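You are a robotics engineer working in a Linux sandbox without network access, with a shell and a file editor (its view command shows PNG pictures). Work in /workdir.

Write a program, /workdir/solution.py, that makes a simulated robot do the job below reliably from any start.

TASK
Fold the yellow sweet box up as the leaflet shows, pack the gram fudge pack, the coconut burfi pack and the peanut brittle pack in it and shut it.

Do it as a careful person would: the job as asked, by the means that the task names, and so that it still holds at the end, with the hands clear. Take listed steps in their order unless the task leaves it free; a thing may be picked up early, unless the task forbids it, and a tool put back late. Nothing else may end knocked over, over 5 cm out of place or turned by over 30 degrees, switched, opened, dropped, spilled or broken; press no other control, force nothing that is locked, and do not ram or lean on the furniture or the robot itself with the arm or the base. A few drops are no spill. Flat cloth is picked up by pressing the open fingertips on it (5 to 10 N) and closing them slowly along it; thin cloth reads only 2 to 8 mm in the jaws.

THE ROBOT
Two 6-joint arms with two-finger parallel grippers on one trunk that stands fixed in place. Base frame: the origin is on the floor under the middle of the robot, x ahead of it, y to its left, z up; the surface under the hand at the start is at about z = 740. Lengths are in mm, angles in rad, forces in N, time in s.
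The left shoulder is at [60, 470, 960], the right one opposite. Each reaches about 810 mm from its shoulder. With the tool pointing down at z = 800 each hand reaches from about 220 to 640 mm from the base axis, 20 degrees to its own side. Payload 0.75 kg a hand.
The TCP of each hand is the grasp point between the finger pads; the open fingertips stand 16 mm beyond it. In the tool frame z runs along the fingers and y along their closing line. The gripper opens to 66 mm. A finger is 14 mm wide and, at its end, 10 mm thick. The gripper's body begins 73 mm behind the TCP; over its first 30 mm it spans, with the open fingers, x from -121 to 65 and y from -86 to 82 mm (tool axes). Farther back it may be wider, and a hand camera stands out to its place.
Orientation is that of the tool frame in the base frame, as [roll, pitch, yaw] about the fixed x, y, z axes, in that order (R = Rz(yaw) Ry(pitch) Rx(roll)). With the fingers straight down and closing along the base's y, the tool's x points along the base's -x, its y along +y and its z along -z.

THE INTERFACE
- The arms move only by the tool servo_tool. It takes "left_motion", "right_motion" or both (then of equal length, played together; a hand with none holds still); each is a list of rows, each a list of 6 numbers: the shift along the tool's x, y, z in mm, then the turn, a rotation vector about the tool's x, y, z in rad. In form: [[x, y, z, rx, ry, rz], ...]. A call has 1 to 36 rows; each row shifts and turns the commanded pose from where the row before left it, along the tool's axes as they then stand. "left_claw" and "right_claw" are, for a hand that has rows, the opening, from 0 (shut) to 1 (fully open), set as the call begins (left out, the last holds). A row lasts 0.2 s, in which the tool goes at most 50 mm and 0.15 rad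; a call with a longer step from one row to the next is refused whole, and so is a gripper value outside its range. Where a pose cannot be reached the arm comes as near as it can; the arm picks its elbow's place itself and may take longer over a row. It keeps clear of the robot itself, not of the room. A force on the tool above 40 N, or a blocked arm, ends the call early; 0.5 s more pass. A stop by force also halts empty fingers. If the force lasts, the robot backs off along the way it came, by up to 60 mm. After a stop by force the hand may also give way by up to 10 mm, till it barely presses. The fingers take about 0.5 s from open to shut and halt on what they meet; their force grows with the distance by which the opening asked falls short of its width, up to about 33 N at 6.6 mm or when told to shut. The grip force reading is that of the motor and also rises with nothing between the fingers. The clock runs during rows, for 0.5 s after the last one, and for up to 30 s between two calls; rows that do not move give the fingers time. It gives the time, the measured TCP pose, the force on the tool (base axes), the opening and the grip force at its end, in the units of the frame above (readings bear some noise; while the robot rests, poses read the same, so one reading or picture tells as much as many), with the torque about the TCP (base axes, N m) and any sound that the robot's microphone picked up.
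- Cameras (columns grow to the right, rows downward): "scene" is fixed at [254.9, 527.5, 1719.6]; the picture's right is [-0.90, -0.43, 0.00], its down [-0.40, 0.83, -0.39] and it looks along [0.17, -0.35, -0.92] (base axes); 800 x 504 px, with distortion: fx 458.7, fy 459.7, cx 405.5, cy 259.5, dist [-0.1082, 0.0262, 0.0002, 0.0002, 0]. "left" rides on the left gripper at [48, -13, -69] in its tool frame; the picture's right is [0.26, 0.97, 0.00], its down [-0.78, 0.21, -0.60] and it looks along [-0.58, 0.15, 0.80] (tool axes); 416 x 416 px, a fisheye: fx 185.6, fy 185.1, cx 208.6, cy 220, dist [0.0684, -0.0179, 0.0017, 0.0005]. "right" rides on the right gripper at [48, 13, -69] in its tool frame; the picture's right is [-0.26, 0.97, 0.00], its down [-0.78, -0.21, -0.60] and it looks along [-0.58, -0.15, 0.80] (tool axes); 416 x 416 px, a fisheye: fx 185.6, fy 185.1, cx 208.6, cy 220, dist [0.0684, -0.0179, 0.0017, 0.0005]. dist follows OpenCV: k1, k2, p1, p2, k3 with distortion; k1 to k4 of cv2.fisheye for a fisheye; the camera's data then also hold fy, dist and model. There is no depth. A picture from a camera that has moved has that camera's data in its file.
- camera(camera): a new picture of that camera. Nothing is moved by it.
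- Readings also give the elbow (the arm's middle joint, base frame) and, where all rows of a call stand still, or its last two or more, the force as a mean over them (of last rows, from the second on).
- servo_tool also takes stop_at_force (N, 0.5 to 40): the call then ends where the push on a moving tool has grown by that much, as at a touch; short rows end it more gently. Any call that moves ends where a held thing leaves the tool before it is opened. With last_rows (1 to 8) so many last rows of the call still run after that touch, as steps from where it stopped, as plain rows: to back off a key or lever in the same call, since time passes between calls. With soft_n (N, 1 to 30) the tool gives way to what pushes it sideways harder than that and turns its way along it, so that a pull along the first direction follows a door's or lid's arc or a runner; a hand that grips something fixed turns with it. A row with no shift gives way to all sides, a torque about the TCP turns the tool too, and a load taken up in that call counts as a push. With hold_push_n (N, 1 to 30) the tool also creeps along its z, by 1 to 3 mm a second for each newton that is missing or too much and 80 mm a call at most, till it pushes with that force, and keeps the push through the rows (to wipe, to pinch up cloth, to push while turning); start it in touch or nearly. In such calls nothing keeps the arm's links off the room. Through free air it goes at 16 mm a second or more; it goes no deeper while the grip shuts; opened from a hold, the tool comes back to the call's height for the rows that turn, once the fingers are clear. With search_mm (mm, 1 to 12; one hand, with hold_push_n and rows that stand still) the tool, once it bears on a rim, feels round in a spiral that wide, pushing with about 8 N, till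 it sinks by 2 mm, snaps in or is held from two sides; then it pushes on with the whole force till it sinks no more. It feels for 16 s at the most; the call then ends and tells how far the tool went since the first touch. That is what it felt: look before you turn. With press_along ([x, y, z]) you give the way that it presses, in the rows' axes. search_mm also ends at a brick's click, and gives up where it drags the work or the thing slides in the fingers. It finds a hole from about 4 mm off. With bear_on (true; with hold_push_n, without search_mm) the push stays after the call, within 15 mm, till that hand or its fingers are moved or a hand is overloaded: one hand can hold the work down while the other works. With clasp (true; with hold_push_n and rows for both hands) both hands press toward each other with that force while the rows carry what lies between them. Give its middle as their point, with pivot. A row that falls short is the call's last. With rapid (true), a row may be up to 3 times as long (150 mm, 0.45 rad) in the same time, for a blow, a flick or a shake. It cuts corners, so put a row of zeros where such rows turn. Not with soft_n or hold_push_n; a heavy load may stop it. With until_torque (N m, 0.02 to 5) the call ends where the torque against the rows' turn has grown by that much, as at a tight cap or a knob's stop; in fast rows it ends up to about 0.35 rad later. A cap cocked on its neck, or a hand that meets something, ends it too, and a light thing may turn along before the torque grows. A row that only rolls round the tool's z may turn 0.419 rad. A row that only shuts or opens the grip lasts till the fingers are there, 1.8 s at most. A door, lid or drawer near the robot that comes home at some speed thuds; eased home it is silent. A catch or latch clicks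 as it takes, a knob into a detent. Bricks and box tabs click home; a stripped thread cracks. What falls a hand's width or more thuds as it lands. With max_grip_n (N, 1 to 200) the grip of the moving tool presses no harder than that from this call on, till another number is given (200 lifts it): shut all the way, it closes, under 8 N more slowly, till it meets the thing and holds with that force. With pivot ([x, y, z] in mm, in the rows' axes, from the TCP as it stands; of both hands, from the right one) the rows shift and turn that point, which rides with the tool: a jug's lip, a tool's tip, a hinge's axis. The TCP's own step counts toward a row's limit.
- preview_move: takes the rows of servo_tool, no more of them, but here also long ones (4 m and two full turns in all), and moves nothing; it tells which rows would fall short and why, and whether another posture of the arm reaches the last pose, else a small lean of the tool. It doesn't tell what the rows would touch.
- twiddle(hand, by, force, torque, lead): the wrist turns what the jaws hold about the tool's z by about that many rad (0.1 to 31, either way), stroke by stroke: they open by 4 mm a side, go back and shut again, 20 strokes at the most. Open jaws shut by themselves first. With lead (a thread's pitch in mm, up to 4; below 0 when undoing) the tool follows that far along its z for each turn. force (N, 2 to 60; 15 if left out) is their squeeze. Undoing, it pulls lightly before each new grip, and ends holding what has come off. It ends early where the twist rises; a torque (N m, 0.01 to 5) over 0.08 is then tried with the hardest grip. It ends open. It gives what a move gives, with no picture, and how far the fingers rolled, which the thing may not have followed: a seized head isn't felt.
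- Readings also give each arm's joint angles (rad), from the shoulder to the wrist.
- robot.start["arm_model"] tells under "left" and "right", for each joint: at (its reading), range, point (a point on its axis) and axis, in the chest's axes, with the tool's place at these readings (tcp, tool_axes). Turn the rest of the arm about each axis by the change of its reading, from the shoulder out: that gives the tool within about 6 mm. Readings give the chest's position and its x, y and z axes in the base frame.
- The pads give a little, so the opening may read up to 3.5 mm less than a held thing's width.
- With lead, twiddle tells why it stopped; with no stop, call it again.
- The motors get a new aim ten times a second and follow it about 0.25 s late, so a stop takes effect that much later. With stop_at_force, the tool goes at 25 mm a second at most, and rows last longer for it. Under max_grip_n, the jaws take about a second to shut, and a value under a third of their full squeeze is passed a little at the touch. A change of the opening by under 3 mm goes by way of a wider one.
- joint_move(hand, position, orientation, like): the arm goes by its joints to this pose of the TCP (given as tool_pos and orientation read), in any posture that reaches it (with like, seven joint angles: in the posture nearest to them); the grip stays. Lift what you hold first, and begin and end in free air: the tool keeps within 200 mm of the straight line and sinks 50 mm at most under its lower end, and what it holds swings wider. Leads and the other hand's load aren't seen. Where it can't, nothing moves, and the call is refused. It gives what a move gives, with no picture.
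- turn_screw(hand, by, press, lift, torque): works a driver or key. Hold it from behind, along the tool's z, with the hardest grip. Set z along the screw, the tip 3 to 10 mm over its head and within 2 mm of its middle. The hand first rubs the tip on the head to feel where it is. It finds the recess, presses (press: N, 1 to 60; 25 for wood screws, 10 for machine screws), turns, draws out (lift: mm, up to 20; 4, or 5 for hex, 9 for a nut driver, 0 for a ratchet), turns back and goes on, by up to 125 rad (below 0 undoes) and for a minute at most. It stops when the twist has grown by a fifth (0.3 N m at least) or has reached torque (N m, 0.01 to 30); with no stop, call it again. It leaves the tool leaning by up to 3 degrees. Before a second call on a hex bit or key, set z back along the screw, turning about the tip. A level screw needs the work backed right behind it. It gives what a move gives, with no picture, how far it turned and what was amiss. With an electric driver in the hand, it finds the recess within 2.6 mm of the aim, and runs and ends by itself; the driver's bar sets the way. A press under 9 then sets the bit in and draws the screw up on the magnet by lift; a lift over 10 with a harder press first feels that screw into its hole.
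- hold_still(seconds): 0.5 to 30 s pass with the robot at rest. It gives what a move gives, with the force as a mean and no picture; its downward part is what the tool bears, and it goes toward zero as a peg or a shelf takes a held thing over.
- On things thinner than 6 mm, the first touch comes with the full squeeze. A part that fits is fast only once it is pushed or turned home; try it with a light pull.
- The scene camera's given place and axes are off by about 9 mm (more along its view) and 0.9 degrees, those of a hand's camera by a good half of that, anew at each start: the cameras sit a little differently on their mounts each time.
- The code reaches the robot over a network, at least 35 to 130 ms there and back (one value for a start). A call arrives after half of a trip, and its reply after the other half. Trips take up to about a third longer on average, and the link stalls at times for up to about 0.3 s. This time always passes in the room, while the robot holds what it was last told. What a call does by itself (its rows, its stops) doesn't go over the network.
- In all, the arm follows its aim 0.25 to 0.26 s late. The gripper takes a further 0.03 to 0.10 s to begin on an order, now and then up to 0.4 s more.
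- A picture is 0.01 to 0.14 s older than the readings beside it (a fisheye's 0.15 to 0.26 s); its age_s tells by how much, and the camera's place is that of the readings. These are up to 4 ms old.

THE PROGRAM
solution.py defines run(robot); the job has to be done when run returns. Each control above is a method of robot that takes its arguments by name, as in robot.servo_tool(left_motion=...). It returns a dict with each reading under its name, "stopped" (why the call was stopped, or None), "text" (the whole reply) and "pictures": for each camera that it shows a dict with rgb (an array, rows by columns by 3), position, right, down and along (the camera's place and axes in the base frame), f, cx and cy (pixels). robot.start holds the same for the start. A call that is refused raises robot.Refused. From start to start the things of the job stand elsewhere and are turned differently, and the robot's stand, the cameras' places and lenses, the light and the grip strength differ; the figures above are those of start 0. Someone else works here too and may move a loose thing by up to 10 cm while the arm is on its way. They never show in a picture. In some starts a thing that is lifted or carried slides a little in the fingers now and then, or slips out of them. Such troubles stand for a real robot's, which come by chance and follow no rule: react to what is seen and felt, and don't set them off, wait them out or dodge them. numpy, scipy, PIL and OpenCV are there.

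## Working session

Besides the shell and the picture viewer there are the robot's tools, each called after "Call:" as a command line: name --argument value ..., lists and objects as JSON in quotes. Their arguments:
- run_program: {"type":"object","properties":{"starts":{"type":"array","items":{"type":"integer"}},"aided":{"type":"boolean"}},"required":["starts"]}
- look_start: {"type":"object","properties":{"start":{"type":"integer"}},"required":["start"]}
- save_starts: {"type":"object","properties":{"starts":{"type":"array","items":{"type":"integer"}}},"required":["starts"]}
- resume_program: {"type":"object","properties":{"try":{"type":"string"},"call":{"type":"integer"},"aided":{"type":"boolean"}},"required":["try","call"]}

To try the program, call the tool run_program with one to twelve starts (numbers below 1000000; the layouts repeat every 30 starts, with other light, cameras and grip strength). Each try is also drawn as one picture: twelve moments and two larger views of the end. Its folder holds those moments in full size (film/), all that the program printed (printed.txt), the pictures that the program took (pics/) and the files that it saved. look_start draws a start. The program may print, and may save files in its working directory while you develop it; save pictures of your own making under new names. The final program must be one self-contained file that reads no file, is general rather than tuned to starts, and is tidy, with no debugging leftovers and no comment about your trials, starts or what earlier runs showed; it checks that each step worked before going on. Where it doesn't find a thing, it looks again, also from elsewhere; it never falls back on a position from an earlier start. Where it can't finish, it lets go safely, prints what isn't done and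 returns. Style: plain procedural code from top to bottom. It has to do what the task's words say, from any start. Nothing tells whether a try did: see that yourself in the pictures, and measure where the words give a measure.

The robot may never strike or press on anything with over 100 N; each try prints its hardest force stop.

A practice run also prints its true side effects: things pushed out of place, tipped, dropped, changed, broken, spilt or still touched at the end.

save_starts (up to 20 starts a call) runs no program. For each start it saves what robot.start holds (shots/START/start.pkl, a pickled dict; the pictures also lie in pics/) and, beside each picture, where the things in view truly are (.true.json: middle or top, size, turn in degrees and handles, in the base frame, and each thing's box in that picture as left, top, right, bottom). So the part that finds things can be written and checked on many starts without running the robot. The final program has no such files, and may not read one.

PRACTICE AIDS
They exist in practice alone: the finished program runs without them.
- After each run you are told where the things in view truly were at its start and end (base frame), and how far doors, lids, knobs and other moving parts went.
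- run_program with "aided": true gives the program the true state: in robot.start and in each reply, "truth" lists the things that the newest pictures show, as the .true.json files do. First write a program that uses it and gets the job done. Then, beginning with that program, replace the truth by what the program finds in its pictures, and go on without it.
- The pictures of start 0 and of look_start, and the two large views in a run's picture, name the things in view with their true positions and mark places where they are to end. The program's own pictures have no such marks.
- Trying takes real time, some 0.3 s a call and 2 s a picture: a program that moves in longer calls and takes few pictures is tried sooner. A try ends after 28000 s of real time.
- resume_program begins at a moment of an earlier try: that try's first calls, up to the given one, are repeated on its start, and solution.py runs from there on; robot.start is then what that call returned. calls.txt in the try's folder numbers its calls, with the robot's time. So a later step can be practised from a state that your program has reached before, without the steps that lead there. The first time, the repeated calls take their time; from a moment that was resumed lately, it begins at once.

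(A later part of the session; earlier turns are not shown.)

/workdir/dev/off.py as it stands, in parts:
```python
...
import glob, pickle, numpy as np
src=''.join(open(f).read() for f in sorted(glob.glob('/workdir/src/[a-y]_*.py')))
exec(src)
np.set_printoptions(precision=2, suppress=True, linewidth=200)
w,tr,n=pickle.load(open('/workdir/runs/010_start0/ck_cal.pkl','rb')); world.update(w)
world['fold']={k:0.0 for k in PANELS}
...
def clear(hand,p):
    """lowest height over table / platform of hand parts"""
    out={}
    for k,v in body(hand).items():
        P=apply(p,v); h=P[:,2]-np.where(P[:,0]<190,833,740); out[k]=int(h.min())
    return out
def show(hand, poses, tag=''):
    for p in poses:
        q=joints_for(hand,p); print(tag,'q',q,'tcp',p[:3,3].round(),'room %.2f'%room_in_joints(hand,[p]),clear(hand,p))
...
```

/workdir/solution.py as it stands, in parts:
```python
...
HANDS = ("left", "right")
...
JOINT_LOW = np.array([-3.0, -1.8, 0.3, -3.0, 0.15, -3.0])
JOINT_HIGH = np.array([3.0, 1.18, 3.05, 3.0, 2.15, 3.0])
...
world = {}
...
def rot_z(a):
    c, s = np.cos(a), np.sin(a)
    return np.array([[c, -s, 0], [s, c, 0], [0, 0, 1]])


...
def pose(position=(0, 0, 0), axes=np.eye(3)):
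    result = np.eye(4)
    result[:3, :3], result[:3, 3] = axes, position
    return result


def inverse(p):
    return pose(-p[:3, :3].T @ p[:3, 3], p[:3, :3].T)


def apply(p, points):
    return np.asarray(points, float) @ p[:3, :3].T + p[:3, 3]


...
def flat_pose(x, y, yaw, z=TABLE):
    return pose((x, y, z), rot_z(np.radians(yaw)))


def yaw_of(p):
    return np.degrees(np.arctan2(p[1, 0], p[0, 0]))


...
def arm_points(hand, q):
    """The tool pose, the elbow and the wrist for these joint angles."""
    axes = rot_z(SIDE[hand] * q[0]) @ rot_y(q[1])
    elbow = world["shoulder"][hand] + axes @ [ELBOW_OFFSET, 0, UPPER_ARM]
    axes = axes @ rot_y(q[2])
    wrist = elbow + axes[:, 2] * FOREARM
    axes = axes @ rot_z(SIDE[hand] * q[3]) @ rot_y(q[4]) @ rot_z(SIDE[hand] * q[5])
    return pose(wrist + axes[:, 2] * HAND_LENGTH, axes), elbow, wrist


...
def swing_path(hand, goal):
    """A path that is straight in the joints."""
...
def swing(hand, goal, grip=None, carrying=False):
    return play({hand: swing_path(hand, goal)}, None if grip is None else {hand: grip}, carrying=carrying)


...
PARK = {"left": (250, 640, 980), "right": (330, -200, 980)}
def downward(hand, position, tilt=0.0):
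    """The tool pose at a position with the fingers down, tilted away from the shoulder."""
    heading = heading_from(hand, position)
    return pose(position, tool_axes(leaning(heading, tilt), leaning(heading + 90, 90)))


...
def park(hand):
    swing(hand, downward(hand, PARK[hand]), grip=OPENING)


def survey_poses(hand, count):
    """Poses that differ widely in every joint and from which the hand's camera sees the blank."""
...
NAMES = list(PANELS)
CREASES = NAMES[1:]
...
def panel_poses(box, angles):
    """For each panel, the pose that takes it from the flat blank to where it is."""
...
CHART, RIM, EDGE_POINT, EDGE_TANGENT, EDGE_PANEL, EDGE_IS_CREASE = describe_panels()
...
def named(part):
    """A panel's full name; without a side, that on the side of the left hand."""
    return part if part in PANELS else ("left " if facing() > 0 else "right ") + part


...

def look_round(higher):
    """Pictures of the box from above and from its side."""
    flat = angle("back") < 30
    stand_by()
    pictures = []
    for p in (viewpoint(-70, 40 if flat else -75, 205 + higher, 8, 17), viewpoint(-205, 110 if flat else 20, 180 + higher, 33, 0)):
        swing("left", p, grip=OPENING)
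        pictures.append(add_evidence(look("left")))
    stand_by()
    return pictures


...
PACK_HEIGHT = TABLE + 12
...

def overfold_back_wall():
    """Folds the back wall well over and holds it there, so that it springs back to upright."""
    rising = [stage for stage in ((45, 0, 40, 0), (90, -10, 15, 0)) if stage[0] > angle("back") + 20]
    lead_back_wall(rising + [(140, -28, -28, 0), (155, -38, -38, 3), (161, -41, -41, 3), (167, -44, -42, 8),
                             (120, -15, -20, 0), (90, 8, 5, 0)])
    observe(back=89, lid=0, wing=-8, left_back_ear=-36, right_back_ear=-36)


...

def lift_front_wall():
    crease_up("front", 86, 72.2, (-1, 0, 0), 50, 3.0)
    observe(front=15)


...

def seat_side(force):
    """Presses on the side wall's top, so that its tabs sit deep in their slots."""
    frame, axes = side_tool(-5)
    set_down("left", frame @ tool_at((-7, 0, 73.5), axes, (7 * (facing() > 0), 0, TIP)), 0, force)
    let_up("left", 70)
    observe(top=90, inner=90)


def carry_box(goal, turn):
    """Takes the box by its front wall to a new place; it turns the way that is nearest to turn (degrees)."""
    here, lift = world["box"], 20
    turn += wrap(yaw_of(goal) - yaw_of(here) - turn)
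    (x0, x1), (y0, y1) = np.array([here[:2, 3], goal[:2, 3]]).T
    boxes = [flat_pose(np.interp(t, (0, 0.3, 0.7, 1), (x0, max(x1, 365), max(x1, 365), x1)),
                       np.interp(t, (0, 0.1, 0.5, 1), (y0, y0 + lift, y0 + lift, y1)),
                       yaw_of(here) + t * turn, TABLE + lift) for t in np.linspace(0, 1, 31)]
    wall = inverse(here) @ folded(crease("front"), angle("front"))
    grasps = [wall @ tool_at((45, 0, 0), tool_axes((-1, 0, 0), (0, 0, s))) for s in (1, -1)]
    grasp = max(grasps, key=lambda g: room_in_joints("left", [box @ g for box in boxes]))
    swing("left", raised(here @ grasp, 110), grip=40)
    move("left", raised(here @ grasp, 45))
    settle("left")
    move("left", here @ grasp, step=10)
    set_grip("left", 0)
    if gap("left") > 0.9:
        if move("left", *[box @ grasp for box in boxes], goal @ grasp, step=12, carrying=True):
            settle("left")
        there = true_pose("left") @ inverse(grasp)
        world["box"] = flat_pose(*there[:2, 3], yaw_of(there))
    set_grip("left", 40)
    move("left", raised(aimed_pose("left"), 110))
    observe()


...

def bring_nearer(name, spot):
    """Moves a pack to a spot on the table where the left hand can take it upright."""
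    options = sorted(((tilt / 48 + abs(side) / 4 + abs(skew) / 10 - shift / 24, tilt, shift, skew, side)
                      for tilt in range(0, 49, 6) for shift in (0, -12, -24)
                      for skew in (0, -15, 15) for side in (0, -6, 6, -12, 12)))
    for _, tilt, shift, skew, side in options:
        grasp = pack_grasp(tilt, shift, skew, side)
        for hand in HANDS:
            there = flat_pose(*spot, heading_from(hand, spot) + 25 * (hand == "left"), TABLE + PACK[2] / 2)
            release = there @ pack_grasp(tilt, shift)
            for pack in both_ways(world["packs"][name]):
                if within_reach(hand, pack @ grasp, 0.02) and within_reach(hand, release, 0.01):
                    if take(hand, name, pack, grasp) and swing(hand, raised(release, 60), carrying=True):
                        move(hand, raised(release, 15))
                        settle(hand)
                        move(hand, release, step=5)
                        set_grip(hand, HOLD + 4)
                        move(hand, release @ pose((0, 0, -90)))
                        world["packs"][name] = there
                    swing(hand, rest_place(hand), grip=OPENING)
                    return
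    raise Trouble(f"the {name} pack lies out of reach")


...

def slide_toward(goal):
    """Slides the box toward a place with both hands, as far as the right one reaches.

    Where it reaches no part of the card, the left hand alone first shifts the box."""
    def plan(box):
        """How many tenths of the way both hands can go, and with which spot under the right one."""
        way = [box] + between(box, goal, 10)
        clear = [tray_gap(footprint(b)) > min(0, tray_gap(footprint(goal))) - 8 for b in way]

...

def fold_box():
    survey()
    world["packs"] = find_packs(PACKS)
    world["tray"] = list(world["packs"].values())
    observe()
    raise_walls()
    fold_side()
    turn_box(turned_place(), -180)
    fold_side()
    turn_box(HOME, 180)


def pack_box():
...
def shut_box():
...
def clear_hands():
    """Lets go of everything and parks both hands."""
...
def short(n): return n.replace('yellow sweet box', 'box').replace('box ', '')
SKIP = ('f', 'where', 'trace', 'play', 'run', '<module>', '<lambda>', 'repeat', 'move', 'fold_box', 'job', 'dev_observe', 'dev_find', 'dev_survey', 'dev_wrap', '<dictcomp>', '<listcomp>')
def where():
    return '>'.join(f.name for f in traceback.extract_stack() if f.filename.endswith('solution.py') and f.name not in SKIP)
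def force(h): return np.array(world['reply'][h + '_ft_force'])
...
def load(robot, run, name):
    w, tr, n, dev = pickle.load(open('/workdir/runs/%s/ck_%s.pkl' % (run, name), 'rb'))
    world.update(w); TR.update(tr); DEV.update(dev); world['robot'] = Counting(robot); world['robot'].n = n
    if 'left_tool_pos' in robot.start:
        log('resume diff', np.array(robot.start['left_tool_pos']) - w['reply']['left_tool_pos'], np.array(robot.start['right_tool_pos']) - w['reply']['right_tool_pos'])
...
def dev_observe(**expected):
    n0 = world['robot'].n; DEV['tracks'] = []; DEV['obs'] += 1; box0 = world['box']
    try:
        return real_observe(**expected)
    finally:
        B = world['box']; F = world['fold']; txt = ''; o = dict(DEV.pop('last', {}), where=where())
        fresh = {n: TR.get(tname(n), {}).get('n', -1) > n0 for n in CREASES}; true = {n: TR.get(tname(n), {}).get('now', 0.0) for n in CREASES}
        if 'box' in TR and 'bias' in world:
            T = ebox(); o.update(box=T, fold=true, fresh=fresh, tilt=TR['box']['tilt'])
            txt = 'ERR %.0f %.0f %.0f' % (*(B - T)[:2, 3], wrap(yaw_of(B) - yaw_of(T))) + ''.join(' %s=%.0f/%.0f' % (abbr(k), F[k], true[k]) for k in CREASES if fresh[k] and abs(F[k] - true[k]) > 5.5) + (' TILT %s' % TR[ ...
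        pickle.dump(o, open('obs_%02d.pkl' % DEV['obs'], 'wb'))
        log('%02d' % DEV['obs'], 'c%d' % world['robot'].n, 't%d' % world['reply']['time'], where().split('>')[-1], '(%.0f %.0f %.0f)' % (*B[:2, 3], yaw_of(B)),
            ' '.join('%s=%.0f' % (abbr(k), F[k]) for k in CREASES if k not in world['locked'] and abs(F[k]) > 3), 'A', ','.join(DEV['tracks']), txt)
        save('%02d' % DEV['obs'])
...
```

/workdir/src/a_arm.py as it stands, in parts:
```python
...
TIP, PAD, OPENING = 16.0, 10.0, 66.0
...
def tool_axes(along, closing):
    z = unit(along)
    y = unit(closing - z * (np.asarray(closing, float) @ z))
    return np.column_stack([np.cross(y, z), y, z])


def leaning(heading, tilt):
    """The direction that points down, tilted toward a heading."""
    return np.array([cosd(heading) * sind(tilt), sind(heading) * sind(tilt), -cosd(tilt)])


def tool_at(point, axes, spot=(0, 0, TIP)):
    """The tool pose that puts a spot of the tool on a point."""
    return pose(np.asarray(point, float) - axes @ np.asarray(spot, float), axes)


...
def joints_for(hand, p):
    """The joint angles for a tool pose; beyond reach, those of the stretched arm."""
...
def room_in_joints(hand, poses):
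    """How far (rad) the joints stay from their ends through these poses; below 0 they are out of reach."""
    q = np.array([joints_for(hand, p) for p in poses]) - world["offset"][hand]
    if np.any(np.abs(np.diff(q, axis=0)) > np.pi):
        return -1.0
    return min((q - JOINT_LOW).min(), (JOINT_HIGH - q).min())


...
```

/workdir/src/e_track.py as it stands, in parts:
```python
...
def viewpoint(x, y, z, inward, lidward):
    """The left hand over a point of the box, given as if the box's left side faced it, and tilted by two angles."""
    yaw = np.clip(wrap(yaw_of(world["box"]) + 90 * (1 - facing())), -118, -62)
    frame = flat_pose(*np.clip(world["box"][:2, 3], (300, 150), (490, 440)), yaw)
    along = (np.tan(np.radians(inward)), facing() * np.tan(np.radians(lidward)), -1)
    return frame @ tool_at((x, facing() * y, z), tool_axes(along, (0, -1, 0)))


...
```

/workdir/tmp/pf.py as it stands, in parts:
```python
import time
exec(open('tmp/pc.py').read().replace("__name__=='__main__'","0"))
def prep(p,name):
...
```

```bash
cd /workdir; cat > dev/dry.py <<'EOF'
"""kinematic dry run over the layouts: dry.py [starts]"""
import sys, pickle, traceback, glob, collections, numpy as np
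src=''.join(open(f).read() for f in sorted(glob.glob('/workdir/src/[a-y]_*.py')))
G={'__name__':'dry'}; exec(compile(src,'solution.py','exec'),G)
globals().update({k:v for k,v in G.items() if k!='__name__'})
L=pickle.load(open('/workdir/tmp/layouts.pkl','rb'))
w0,_,_=pickle.load(open('/workdir/runs/010_start0/ck_cal.pkl','rb'))
SKIP=('run','<module>','<lambda>','repeat','move','fold_box','<dictcomp>')
def where(): return '>'.join([f.name for f in traceback.extract_stack() if f.filename=='solution.py' and f.name not in SKIP][-3:])
def grid(x,y,z): return np.array(np.meshgrid(x,y,z)).reshape(3,-1).T
OPEN={}; REP=collections.defaultdict(dict); S={}
def body(hand):
    sy=-13 if hand=='left' else 13
    return {'rail':grid([-20,20],np.linspace(-86,86,9),[-103,-73]),'fish':grid([40,65],[sy-20,sy,sy+20],[-105,-70]),'d405':grid([-121,-105,-90,-75,-60,-40],[-25,0,25],[-130,-100,-75]),'finger':np.array([(x,y*(OPEN[hand]/2+5+0.3*(16-z)),z) for x in (-7,7) for y in (-1,1) for z in (16,-10,-40)]),'motor':grid([-30,30],[-35,35],[-230,-200,-160,-120])}
DIST=[cv2.distanceTransform(np.uint8(CHART!=i),cv2.DIST_L2,3) for i in range(len(NAMES))]
def panel_dist(P,poses):
    best=(999,None)
    for i,T in enumerate(poses):
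        Q=apply(inverse(T),P); ij=np.clip(Q[:,:2]+350.5,0,699).astype(int)
        best=min(best,(np.hypot(DIST[i][ij[:,0],ij[:,1]],Q[:,2]).min(),NAMES[i]))
    return best
def parts_of(h,q):
    p,el,wr=arm_points(h,q); parts={n:apply(p,v) for n,v in body(h).items()}
    parts['forearm']=np.array([el+(wr-el)*t+d for t in np.linspace(0,1,9) for d in 30*np.vstack([np.eye(3),-np.eye(3)])])
    return parts
def play(paths,grips=None,parts=1,carrying=False,**k):
    OPEN.update(grips or {}); wh=where()
    poses=panel_poses(world['box'],[world['fold'][n] for n in CREASES])
    for h,path in paths.items():
        S['rows']+=len(path)
        for i in list(range(0,len(path),2))+[len(path)-1]:
            q=path[i]; o=[x for x in HANDS if x!=h][0]
            O=np.vstack(list(parts_of(o,paths[o][min(i,len(paths[o])-1)] if o in paths else world['aim'][o]).values()))
            for n,P in parts_of(h,q).items():
                z=(P[:,2]-np.where(P[:,0]<190,833,740)).min()
                oo=np.linalg.norm(P[:,None]-O,axis=2).min(); checks=[(n+'/other',oo,25)]
                if n!='finger' or wh.endswith('swing'):
                    d,pn=panel_dist(P,poses); checks+=[(n+'/ground',z,12)]+[(n+'/'+pn,d,10)]*('slide' not in wh and 'carry' not in wh)
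                for key,val,lim in checks:
                    if val<lim: r=REP[h[0],wh,key]; r[S['s']]=min(r.get(S['s'],99),round(float(val)))
        q=np.array(path); room=min((q-JOINT_LOW).min(),(JOINT_HIGH-q).min())
        if room<0.03: r=REP[h[0],wh,'room']; r[S['s']]=min(r.get(S['s'],99),round(100*room))
        world['aim'][h]=path[-1]
    return True
def press(hand,force,spot=None):
    world['push'][hand]=np.asarray(force,float)
    if spot is not None: world['spot'][hand]=np.asarray(spot,float)
def observe(**expected):
    worked={named(k.replace('_',' ')):a for k,a in expected.items()}
    if 'overfold_back' in where(): worked['back']=89
    if where().endswith('seat_side'): world['clicks']+=1
    if where().endswith('lift_front_wall'): world['box']=pose((15,0,0))@world['box']@pose(axes=rot_z(np.radians(-3)))
    world['fold'].update(worked); S['obs']+=1; S['seq'].append(where().split('>')[-1]+('(%.0f %.0f %.0f)'%(*world['box'][:2,3],yaw_of(world['box'])) if 'slide' in where() or 'carry' in where() else ''))
    return G['look_round'](0)
def survey():
    world['place']=np.array(L[S['s']]['box']); world.update(box=flat_pose(*world['place']),fold=dict.fromkeys(CREASES,0.0),locked=set(CREASES))
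    swing("left", downward("left", (370, 380, 1070)))
    play({hand: swing_path(hand, downward(hand, PARK[hand])) for hand in HANDS})
    for hand, count in (("left", 8), ("right", 6)):
        for p in survey_poses(hand, count): swing(hand, p)
        park(hand)
def find_pack(pictures,name,near=None): return S['packs'][name]
def wrap_fn(name,after):
    f=G[name]
    def g(*a,**k):
        r=f(*a,**k); after(r,*a); return r
    G[name]=g
def put(r,name,slot):
    if r: S['packs'][name]=world['box']@flat_pose(50*slot,0,90,10)
def brought(r,name,spot): S['packs'][name]=world['packs'][name]; S['seq'].append('bring%s'%(spot,))
wrap_fn('put_in',put); wrap_fn('bring_nearer',brought)
nop=lambda *a,**k:0
G.update(play=play,observe=observe,survey=survey,settle=nop,press=press,pause=nop,look=nop,add_evidence=nop,holding=lambda h:True,true_pose=aimed_pose,true_joints=lambda h:world['aim'][h],gap=lambda h:2,find_pack=find_pack)
for s in (map(int,sys.argv[1].split(',')) if len(sys.argv)>1 and sys.argv[1]!='all' else L):
    l=L[s]; world.clear(); world.update(mount=w0['mount'],shoulder=l['shoulder'],offset={h:np.zeros(6) for h in HANDS},trim={h:np.zeros(6) for h in HANDS},push={h:np.zeros(3) for h in HANDS},spot={h:np.zeros(3) for h in HANDS},aim=dict(l['q']),pinned={},clicks=0)
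    S.update(s=s,rows=0,obs=0,seq=[],packs={n:flat_pose(*p,PACK_HEIGHT) for n,p in l['packs'].items()}); OPEN.update(left=66,right=66)
    try:
        fold_box(); pack_box(); shut_box(); clear_hands(); res='ok'
    except Trouble as e:
        res='TROUBLE %s %s'%(e,[f.name+':'+str(f.lineno) for f in traceback.extract_tb(e.__traceback__) if f.name not in SKIP])
    print(s,res,'rows',S['rows'],'obs',S['obs'],*[x.replace('slide_toward','s').replace('carry_box','c') for x in S['seq'] if '(' in x or len(sys.argv)>2],flush=True)
for k,v in REP.items(): print(*k,'min',min(v.values()),'n',len(v),[s for s in v if v[s]==min(v.values())][:4])
EOF
time python3 dev/dry.py 0 v
```

```text
0 ok rows 3987 obs 33  s(345 315 -87) hold_box lift_wing overfold_back_wall s(438 315 -87) hold_box lift_front_wall overfold_front_wall fold_in fold_in lift_flap curl_flap crease_wall_top roll_side seat_side fold_in c(360 210 65) hold_box fold_in fold_in lift_flap curl_flap crease_wall_top roll_side seat_side fold_in c(400 340 -65) bring(310, 70) pack_box bring(310, 70) pack_box bring(310, 70) pack_box bend_tuck shut_lid
l fold_side>fold_in d405/left wing min 4 n 1 [0]
l fold_side>fold_in rail/left front ear min 5 n 1 [0]
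l fold_side>fold_in fish/left front ear min 7 n 1 [0]
l fold_side>fold_in rail/left wing min 9 n 1 [0]
l fold_side>fold_in d405/lid min 4 n 1 [0]
l fold_side>crease_wall_top d405/tuck min 6 n 1 [0]
l fold_side>roll_side rail/left inner min 1 n 1 [0]
l fold_side>roll_side d405/left inner min 9 n 1 [0]
l fold_side>roll_side>set_grip rail/left inner min 1 n 1 [0]
l fold_side>roll_side>set_grip d405/left inner min 9 n 1 [0]
l fold_side>seat_side>set_down d405/tuck min 6 n 1 [0]
l fold_side>seat_side>let_up d405/tuck min 6 n 1 [0]
l fold_side>fold_in d405/right wing min 2 n 1 [0]
l fold_side>fold_in rail/right front ear min 5 n 1 [0]
l fold_side>fold_in rail/right wing min 6 n 1 [0]
l fold_side>roll_side fish/right inner min 3 n 1 [0]
l fold_side>roll_side rail/right inner min 0 n 1 [0]
l fold_side>roll_side d405/right inner min 5 n 1 [0]
l fold_side>roll_side>set_grip rail/right inner min 0 n 1 [0]
l fold_side>roll_side>set_grip d405/right inner min 5 n 1 [0]
l pack_box>put_in rail/front min 5 n 1 [0]
l pack_box>put_in>set_grip rail/front min 5 n 1 [0]
l shut_box>bend_tuck rail/front min 6 n 1 [0]
l shut_box>shut_lid fish/tuck min 6 n 1 [0]
l shut_box>shut_lid rail/tuck min 0 n 1 [0]
l shut_box>shut_lid d405/tuck min 4 n 1 [0]
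l shut_box>shut_lid d405/right wing min 10 n 1 [0]
l shut_box>shut_lid>let_up rail/tuck min 0 n 1 [0]
real	0m21.150s
user	0m20.743s
sys	0m0.464s
```

```bash
cd /workdir; export OMP_NUM_THREADS=1 OPENBLAS_NUM_THREADS=1; (python3 dev/dry.py $(seq -s, 1 15) > tmp/d1.txt 2>&1 &  python3 dev/dry.py $(seq -s, 16 29) > tmp/d2.txt 2>&1; wait); python3 dev/dry.py 0 | tail -n +2 | cut -d' ' -f1-3 > tmp/d0.txt; cat tmp/d1.txt tmp/d2.txt | grep -vFf tmp/d0.txt | cut -c1-250
```

```text
1 TROUBLE the left arm cannot reach where it is needed ['fold_side:1746', 'fold_in:1244', 'joint_path:229'] rows 1155 obs 11 s(355 340 -59) s(327 358 -87) s(315 365 -99) s(438 365 -99)
2 ok rows 4138 obs 34 s(366 328 -74) s(345 315 -87) s(438 315 -87) c(360 210 65) c(400 340 -65) bring(310, 70) bring(310, 70) bring(310, 70)
3 ok rows 4157 obs 35 s(371 300 -124) s(339 324 -94) s(331 330 -87) s(438 330 -87) c(360 210 65) c(400 340 -65) bring(310, 70) bring(310, 70) bring(310, 70)
4 TROUBLE the left arm cannot reach where it is needed ['fold_side:1746', 'fold_in:1244', 'joint_path:229'] rows 936 obs 9 s(315 370 -99) s(426 370 -99)
5 ok rows 3977 obs 33 s(315 325 -87) s(438 325 -87) c(360 210 65) c(400 340 -65) bring(310, 70) bring(310, 70) bring(310, 70)
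6 ok rows 4045 obs 33 s(345 315 -87) s(438 315 -87) c(360 210 65) c(400 340 -65) bring(322, 70) bring(322, 70) bring(322, 70)
7 ok rows 4036 obs 33 s(345 315 -87) s(438 315 -87) c(360 210 65) c(400 340 -65) bring(314, 70) bring(314, 70) bring(314, 70)
8 ok rows 3951 obs 33 s(345 315 -87) s(438 315 -87) c(360 210 65) c(400 340 -65) bring(310, 70) bring(310, 70) bring(310, 70)
9 ok rows 3958 obs 33 s(345 315 -87) s(438 315 -87) c(360 210 65) c(400 340 -65) bring(310, 70) bring(310, 70) bring(310, 70)
10 TROUBLE the left arm cannot reach where it is needed ['fold_side:1746', 'fold_in:1244', 'joint_path:229'] rows 963 obs 9 s(315 365 -99) s(438 365 -99)
11 ok rows 3975 obs 33 s(315 315 -87) s(438 315 -87) c(360 210 65) c(400 340 -65) bring(310, 70) bring(310, 70) bring(310, 70)
12 ok rows 3916 obs 33 s(332 315 -87) s(438 315 -87) c(360 210 65) c(400 340 -65) bring(310, 80) bring(310, 80)
13 TROUBLE the left arm cannot reach where it is needed ['fold_side:1746', 'fold_in:1244', 'joint_path:229'] rows 955 obs 9 s(315 355 -99) s(438 355 -99)
14 ok rows 4087 obs 34 s(374 307 -78) s(345 315 -87) s(438 315 -87) c(360 210 65) c(400 340 -65) bring(342, 70) bring(342, 70) bring(342, 70)
15 ok rows 3963 obs 33 s(315 315 -87) s(438 315 -87) c(360 210 65) c(400 340 -65) bring(310, 70) bring(310, 70) bring(310, 70)
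r slide_toward>pin>set_down room min 1 n 3 [2, 6]
l slide_toward>pin>set_down rail/ground min -2 n 7 [1, 4, 5, 10]
l move_box>slide_toward>slide rail/ground min -2 n 7 [1, 4, 5, 10]
r move_box>slide_toward>slide room min 1 n 6 [1, 3, 4, 10]
l crease_up>lift_edge>set_down rail/ground min -4 n 4 [1, 4, 10, 13]
l pack_box>put_in>take d405/ground min 3 n 2 [3, 5]
l put_in>take>set_grip d405/ground min 3 n 2 [3, 5]
l lift_front_wall>crease_up>lift_edge rail/ground min -4 n 1 [4]
l raise_walls>overfold_front_wall rail/ground min -1 n 1 [4]
r pack_box>bring_nearer room min 2 n 1 [6]
r pack_box>bring_nearer>set_grip room min 2 n 1 [6]
16 ok rows 3988 obs 33 s(345 315 -87) s(438 315 -87) c(360 210 65) c(400 340 -65) bring(314, 70) bring(314, 70) bring(314, 70)
17 ok rows 3921 obs 33 s(315 340 -87) s(426 340 -87) c(360 210 65) c(400 340 -65) bring(310, 90) bring(310, 90)
18 ok rows 4082 obs 34 s(379 307 -78) s(345 315 -87) s(438 315 -87) c(360 210 65) c(400 340 -65) bring(358, 70) bring(358, 70) bring(358, 70)
19 ok rows 3951 obs 33 s(345 315 -87) s(438 315 -87) c(360 210 65) c(400 340 -65) bring(310, 70) bring(310, 70) bring(310, 70)
20 TROUBLE the left arm cannot reach where it is needed ['observe:54', 'look_round:975', 'stand_by:969', 'swing:351', 'swing_path:343'] rows 240 obs 1
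21 ok rows 4093 obs 35 s(293 323 -100) s(315 320 -100) s(315 325 -87) s(438 325 -87) c(360 210 65) c(400 340 -65) bring(310, 80) bring(310, 80)
22 ok rows 4001 obs 33 s(345 315 -87) s(438 315 -87) c(360 210 65) c(400 340 -65) bring(310, 70) bring(310, 70) bring(310, 70)
23 ok rows 3987 obs 33 s(345 315 -87) s(438 315 -87) c(360 210 65) c(400 340 -65) bring(310, 70) bring(310, 70) bring(310, 70)
24 ok rows 3943 obs 33 s(341 325 -87) s(438 325 -87) c(360 210 65) c(400 340 -65) bring(310, 70) bring(310, 70)
25 ok rows 4080 obs 34 s(385 340 -116) s(345 325 -87) s(438 325 -87) c(360 210 65) c(400 340 -65) bring(310, 130) bring(310, 130)
26 ok rows 4039 obs 33 s(345 315 -87) s(438 315 -87) c(360 210 65) c(400 340 -65) bring(310, 70) bring(310, 70) bring(310, 70)
27 ok rows 4025 obs 34 s(385 340 -68) s(345 315 -87) s(438 315 -87) c(360 210 65) c(400 340 -65) bring(332, 70) bring(332, 70) bring(332, 70)
28 TROUBLE the left arm cannot reach where it is needed ['observe:54', 'look_round:975', 'stand_by:969', 'swing:351', 'swing_path:343'] rows 249 obs 1
29 ok rows 4045 obs 33 s(345 315 -87) s(438 315 -87) c(360 210 65) c(400 340 -65) bring(310, 70) bring(310, 70) bring(310, 70)
r  room min 0 n 1 [17]
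l slide_toward>pin>set_down rail/ground min -2 n 2 [17, 21]
l move_box>slide_toward>slide rail/ground min -2 n 2 [17, 21]
r move_box>slide_toward>slide room min 0 n 4 [17]
l fold_side>roll_side room min 2 n 1 [17]
l fold_side>roll_side>set_grip room min 2 n 1 [17]
r slide_toward>pin>set_down room min 3 n 2 [18, 29]
l pack_box>bring_nearer fish/ground min -63 n 4 [25]
l pack_box>put_in>take d405/ground min 3 n 4 [22, 25, 26, 29]
l put_in>take>set_grip d405/ground min 3 n 4 [22, 25, 26, 29]
l pack_box>bring_nearer>take room min 2 n 2 [25]
l bring_nearer>take>set_grip room min 2 n 2 [25]
l pack_box>bring_nearer>swing fish/ground min -8 n 3 [26]
l pack_box>bring_nearer rail/ground min -31 n 3 [25]
l pack_box>bring_nearer motor/ground min -2 n 2 [25]
l pack_box>bring_nearer>set_grip rail/ground min -31 n 3 [25]
l pack_box>bring_nearer>set_grip fish/ground min -63 n 3 [25]
l pack_box>bring_nearer>set_grip motor/ground min -2 n 1 [25]
r pack_box>bring_nearer room min 2 n 1 [25]
r pack_box>bring_nearer>set_grip room min 2 n 1 [25]
```

```bash
cd /workdir; cat > tmp/t1.py <<'EOF'
exec(open('dev/off.py').read())
world['offset']={h:np.zeros(6) for h in HANDS}
for D in (620,650,680,695,710,725):
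    out=[]
    for tilt in (28,32,36,40,44,48,52):
        p=tool_at((60+D*0.5,-470+D*0.866,741.6),tool_axes(leaning(60,tilt),leaning(150,90)),(7,0,TIP)); q=joints_for('right',p)
        out.append('%d: %.2f/%.2f z%.0f'%(tilt,q[1],q[2],apply(p,(65,0,-73))[2]-740))
    print(D,' | '.join(out))
L=pickle.load(open('tmp/layouts.pkl','rb'))
for s in (1,4,10,13,17,3,21,24,25): print(s,L[s]['box'],list(L[s]['packs'].values()))
EOF
python3 tmp/t1.py
```

```text
620 28: 0.91/1.24 z53 | 32: 0.88/1.32 z46 | 36: 0.86/1.39 z40 | 40: 0.85/1.46 z32 | 44: 0.84/1.52 z25 | 48: 0.85/1.56 z18 | 52: 0.85/1.61 z11
650 28: 1.01/1.02 z53 | 32: 0.98/1.12 z46 | 36: 0.95/1.21 z40 | 40: 0.93/1.28 z32 | 44: 0.92/1.35 z25 | 48: 0.92/1.40 z18 | 52: 0.92/1.45 z11
680 28: 1.16/0.72 z53 | 32: 1.10/0.86 z46 | 36: 1.06/0.98 z40 | 40: 1.03/1.07 z32 | 44: 1.01/1.15 z25 | 48: 1.00/1.22 z18 | 52: 1.00/1.27 z11
695 28: 1.28/0.46 z53 | 32: 1.18/0.69 z46 | 36: 1.13/0.83 z40 | 40: 1.09/0.95 z32 | 44: 1.07/1.04 z25 | 48: 1.05/1.11 z18 | 52: 1.04/1.17 z11
710 28: 1.41/0.20 z53 | 32: 1.32/0.41 z46 | 36: 1.22/0.65 z40 | 40: 1.16/0.80 z32 | 44: 1.13/0.90 z25 | 48: 1.11/0.99 z18 | 52: 1.09/1.06 z11
725 28: 1.41/0.20 z53 | 32: 1.43/0.20 z46 | 36: 1.39/0.29 z40 | 40: 1.26/0.60 z32 | 44: 1.20/0.75 z25 | 48: 1.17/0.85 z18 | 52: 1.15/0.93 z11
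1 (346.0, 372.0, -59.0) [(346.0, 28.0, -136.0), (397.0, -27.0, -141.0), (447.0, -83.0, -137.0)]
4 (316.0, 381.0, -87.0) [(529.0, -73.0, 24.0), (501.0, -3.0, 19.0), (473.0, 67.0, 23.0)]
10 (264.0, 292.0, -77.0) [(501.0, 97.0, 174.0), (490.0, 23.0, 169.0), (479.0, -51.0, 173.0)]
13 (346.0, 309.0, -99.0) [(476.0, 49.0, -146.0), (516.0, -14.0, -151.0), (556.0, -78.0, -147.0)]
17 (259.0, 339.0, -78.0) [(484.0, -121.0, 28.0), (451.0, -54.0, 23.0), (419.0, 14.0, 27.0)]
3 (331.0, 346.0, -124.0) [(415.0, -107.0, -46.0), (471.0, -57.0, -51.0), (527.0, -7.0, -47.0)]
21 (284.0, 322.0, -106.0) [(403.0, -14.0, -102.0), (476.0, -33.0, -107.0), (549.0, -52.0, -103.0)]
24 (341.0, 386.0, -81.0) [(450.0, 11.0, 173.0), (437.0, -63.0, 168.0), (425.0, -137.0, 172.0)]
25 (369.0, 338.0, -116.0) [(553.0, -5.0, 93.0), (478.0, -7.0, 88.0), (403.0, -8.0, 92.0)]
```

```bash
cd /workdir; cat > tmp/t1.py <<'EOF'
exec(open('dev/off.py').read())
world['offset']={h:np.zeros(6) for h in HANDS}
L=pickle.load(open('tmp/layouts.pkl','rb'))
def views(flat,higher): return [viewpoint(-85, -75, 200, 0, 15),viewpoint(-70, 40 if flat else -75, 205 + higher, 8, 17), viewpoint(-205, 110 if flat else 20, 180 + higher, 33, 0)]
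for s in (20,28):
    world['box']=flat_pose(*L[s]['box']); print(L[s]['box']); show('left',views(True,0))
for flat in (True,False):
  for yaw in (-118,-105,-90,-75,-62,55,65,80):
    if flat and yaw>0: continue
    print('flat',flat,'yaw',yaw)
    for y in (150,220,300,370,440):
        row=[]
        for x in (300,350,400,430,460,490):
            world['box']=flat_pose(x,y,yaw); row.append(''.join('.' if room_in_joints('left',[v])>0.03 else 'X' for h in (0,70) for v in views(flat,h)[h>0:]))
        if 'X' in ''.join(row): print('  ',y,*row)
EOF
python3 tmp/t1.py
```

```text
(363.0, 257.0, -59.0)
 q [ 0.93 -0.29  2.26 -0.28  1.15  3.11] tcp [253. 295. 955.] room -0.11 {'rail': 170, 'fish': 281, 'd405': 188, 'motor': 229}
 q [ 0.52 -0.21  2.18 -0.22  0.91  2.72] tcp [360. 337. 960.] room 0.28 {'rail': 261, 'fish': 290, 'd405': 267, 'motor': 319}
 q [-0.46 -0.11  2.26  0.67  1.08  1.25] tcp [360. 497. 933.] room 0.79 {'rail': 243, 'fish': 273, 'd405': 190, 'motor': 277}
(342.0, 204.0, -71.0)
 q [ 1.05 -0.24  2.21 -0.28  1.14  3.07] tcp [239. 259. 955.] room -0.07 {'rail': 170, 'fish': 281, 'd405': 188, 'motor': 229}
 q [ 0.67 -0.15  2.12 -0.22  0.91  2.7 ] tcp [352. 284. 960.] room 0.30 {'rail': 261, 'fish': 290, 'd405': 267, 'motor': 319}
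 q [-0.26 -0.07  2.21  0.67  1.06  1.29] tcp [376. 442. 933.] room 0.84 {'rail': 243, 'fish': 273, 'd405': 190, 'motor': 277}
flat True yaw -118
   150 ..... ..... ..X.X ..X.X ..X.X ..X.X
   220 ..... ..... ..X.X ..X.X ..X.X ..X.X
   300 ..... ..... ..X.X ..X.X ..X.X ..X.X
   370 ..... ..... ..X.X ..X.X ..X.X ..X.X
   440 ..... ....X ..X.X ..X.X ..X.X ..X.X
flat True yaw -105
   150 ..... ..... ..... ..... ..X.X ..X.X
   220 ..... ..... ..... ..... ..X.X ..X.X
   300 ..... ..... ..... ....X ..X.X ..X.X
   370 ..... ..... ..... ..X.X ..X.X ..X.X
   440 ..... ..... ....X ..X.X ..X.X ..X.X
flat True yaw -90
   370 ..... ..... ..... ..... ..... ....X
   440 ..... ..... ..... ..... ..X.X ..X.X
flat True yaw -75
   150 X.... X.... ..... ..... ..... .....
   220 X.... ..... ..... ..... ..... .....
flat True yaw -62
   150 .X.X. .X.X. X.... X.... X.... X....
   220 .X... X.... X.... X.... ..... .....
   300 X.... X.... ..... ..... ..... .....
flat False yaw -118
   150 ..... ..... ..... ..... ....X ..X.X
   220 ..... ..... ..... ..... ....X ..X.X
   300 ..... ..... ..... ..... ....X ..X.X
   370 ..... ..... ..... ....X ..X.X ..X.X
   440 ..... ..... ....X ..X.X ..X.X ..X.X
flat False yaw -105
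   370 ..... ..... ..... ..... ..... ....X
   440 ..... ..... ..... ..... ....X ..X.X
flat False yaw -90
flat False yaw -75
   150 XX.X. XX.X. ..... ..... ..... .....
   220 XX.X. ..... ..... ..... ..... .....
flat False yaw -62
   150 ..... ..... XX.X. XX.X. XX.X. XX.X.
   220 ..... XX.X. XX.X. XX.X. .X... .....
   300 XX.X. XX.X. ..... ..... ..... .....
   370 .X... ..... ..... ..... ..... .....
flat False yaw 55
   150 ..... ...X. XX.X. XX.X. XX.X. XX.X.
   220 ..... ..... ...X. XX.X. XX.X. XX.X.
   300 ..... ..... ..... ...X. XX.X. XX.XX
   370 ..... ..... ..... ...X. .X.XX XXXXX
   440 ..... ..... ....X ...XX ..XXX XXXXX
flat False yaw 65
   150 ..... ...X. XX.X. XX.X. XX.X. XX.X.
   220 ..... ..... ...X. .X.X. XX.X. XX.X.
   300 ..... ..... ..... ...X. .X.X. XX.XX
   370 ..... ..... ..... ...X. ...XX XX.XX
   440 ..... ..... ..... ...XX ..XXX XXXXX
flat False yaw 80
   150 ..... ..... ...X. XX.X. XX.X. XX.X.
   220 ..... ..... ..... ...X. XX.X. XX.X.
   300 ..... ..... ..... ..... ...X. XX.X.
   370 ..... ..... ..... ..... ...X. XX.X.
   440 ..... ..... ..... ..... ...X. XX.X.
```

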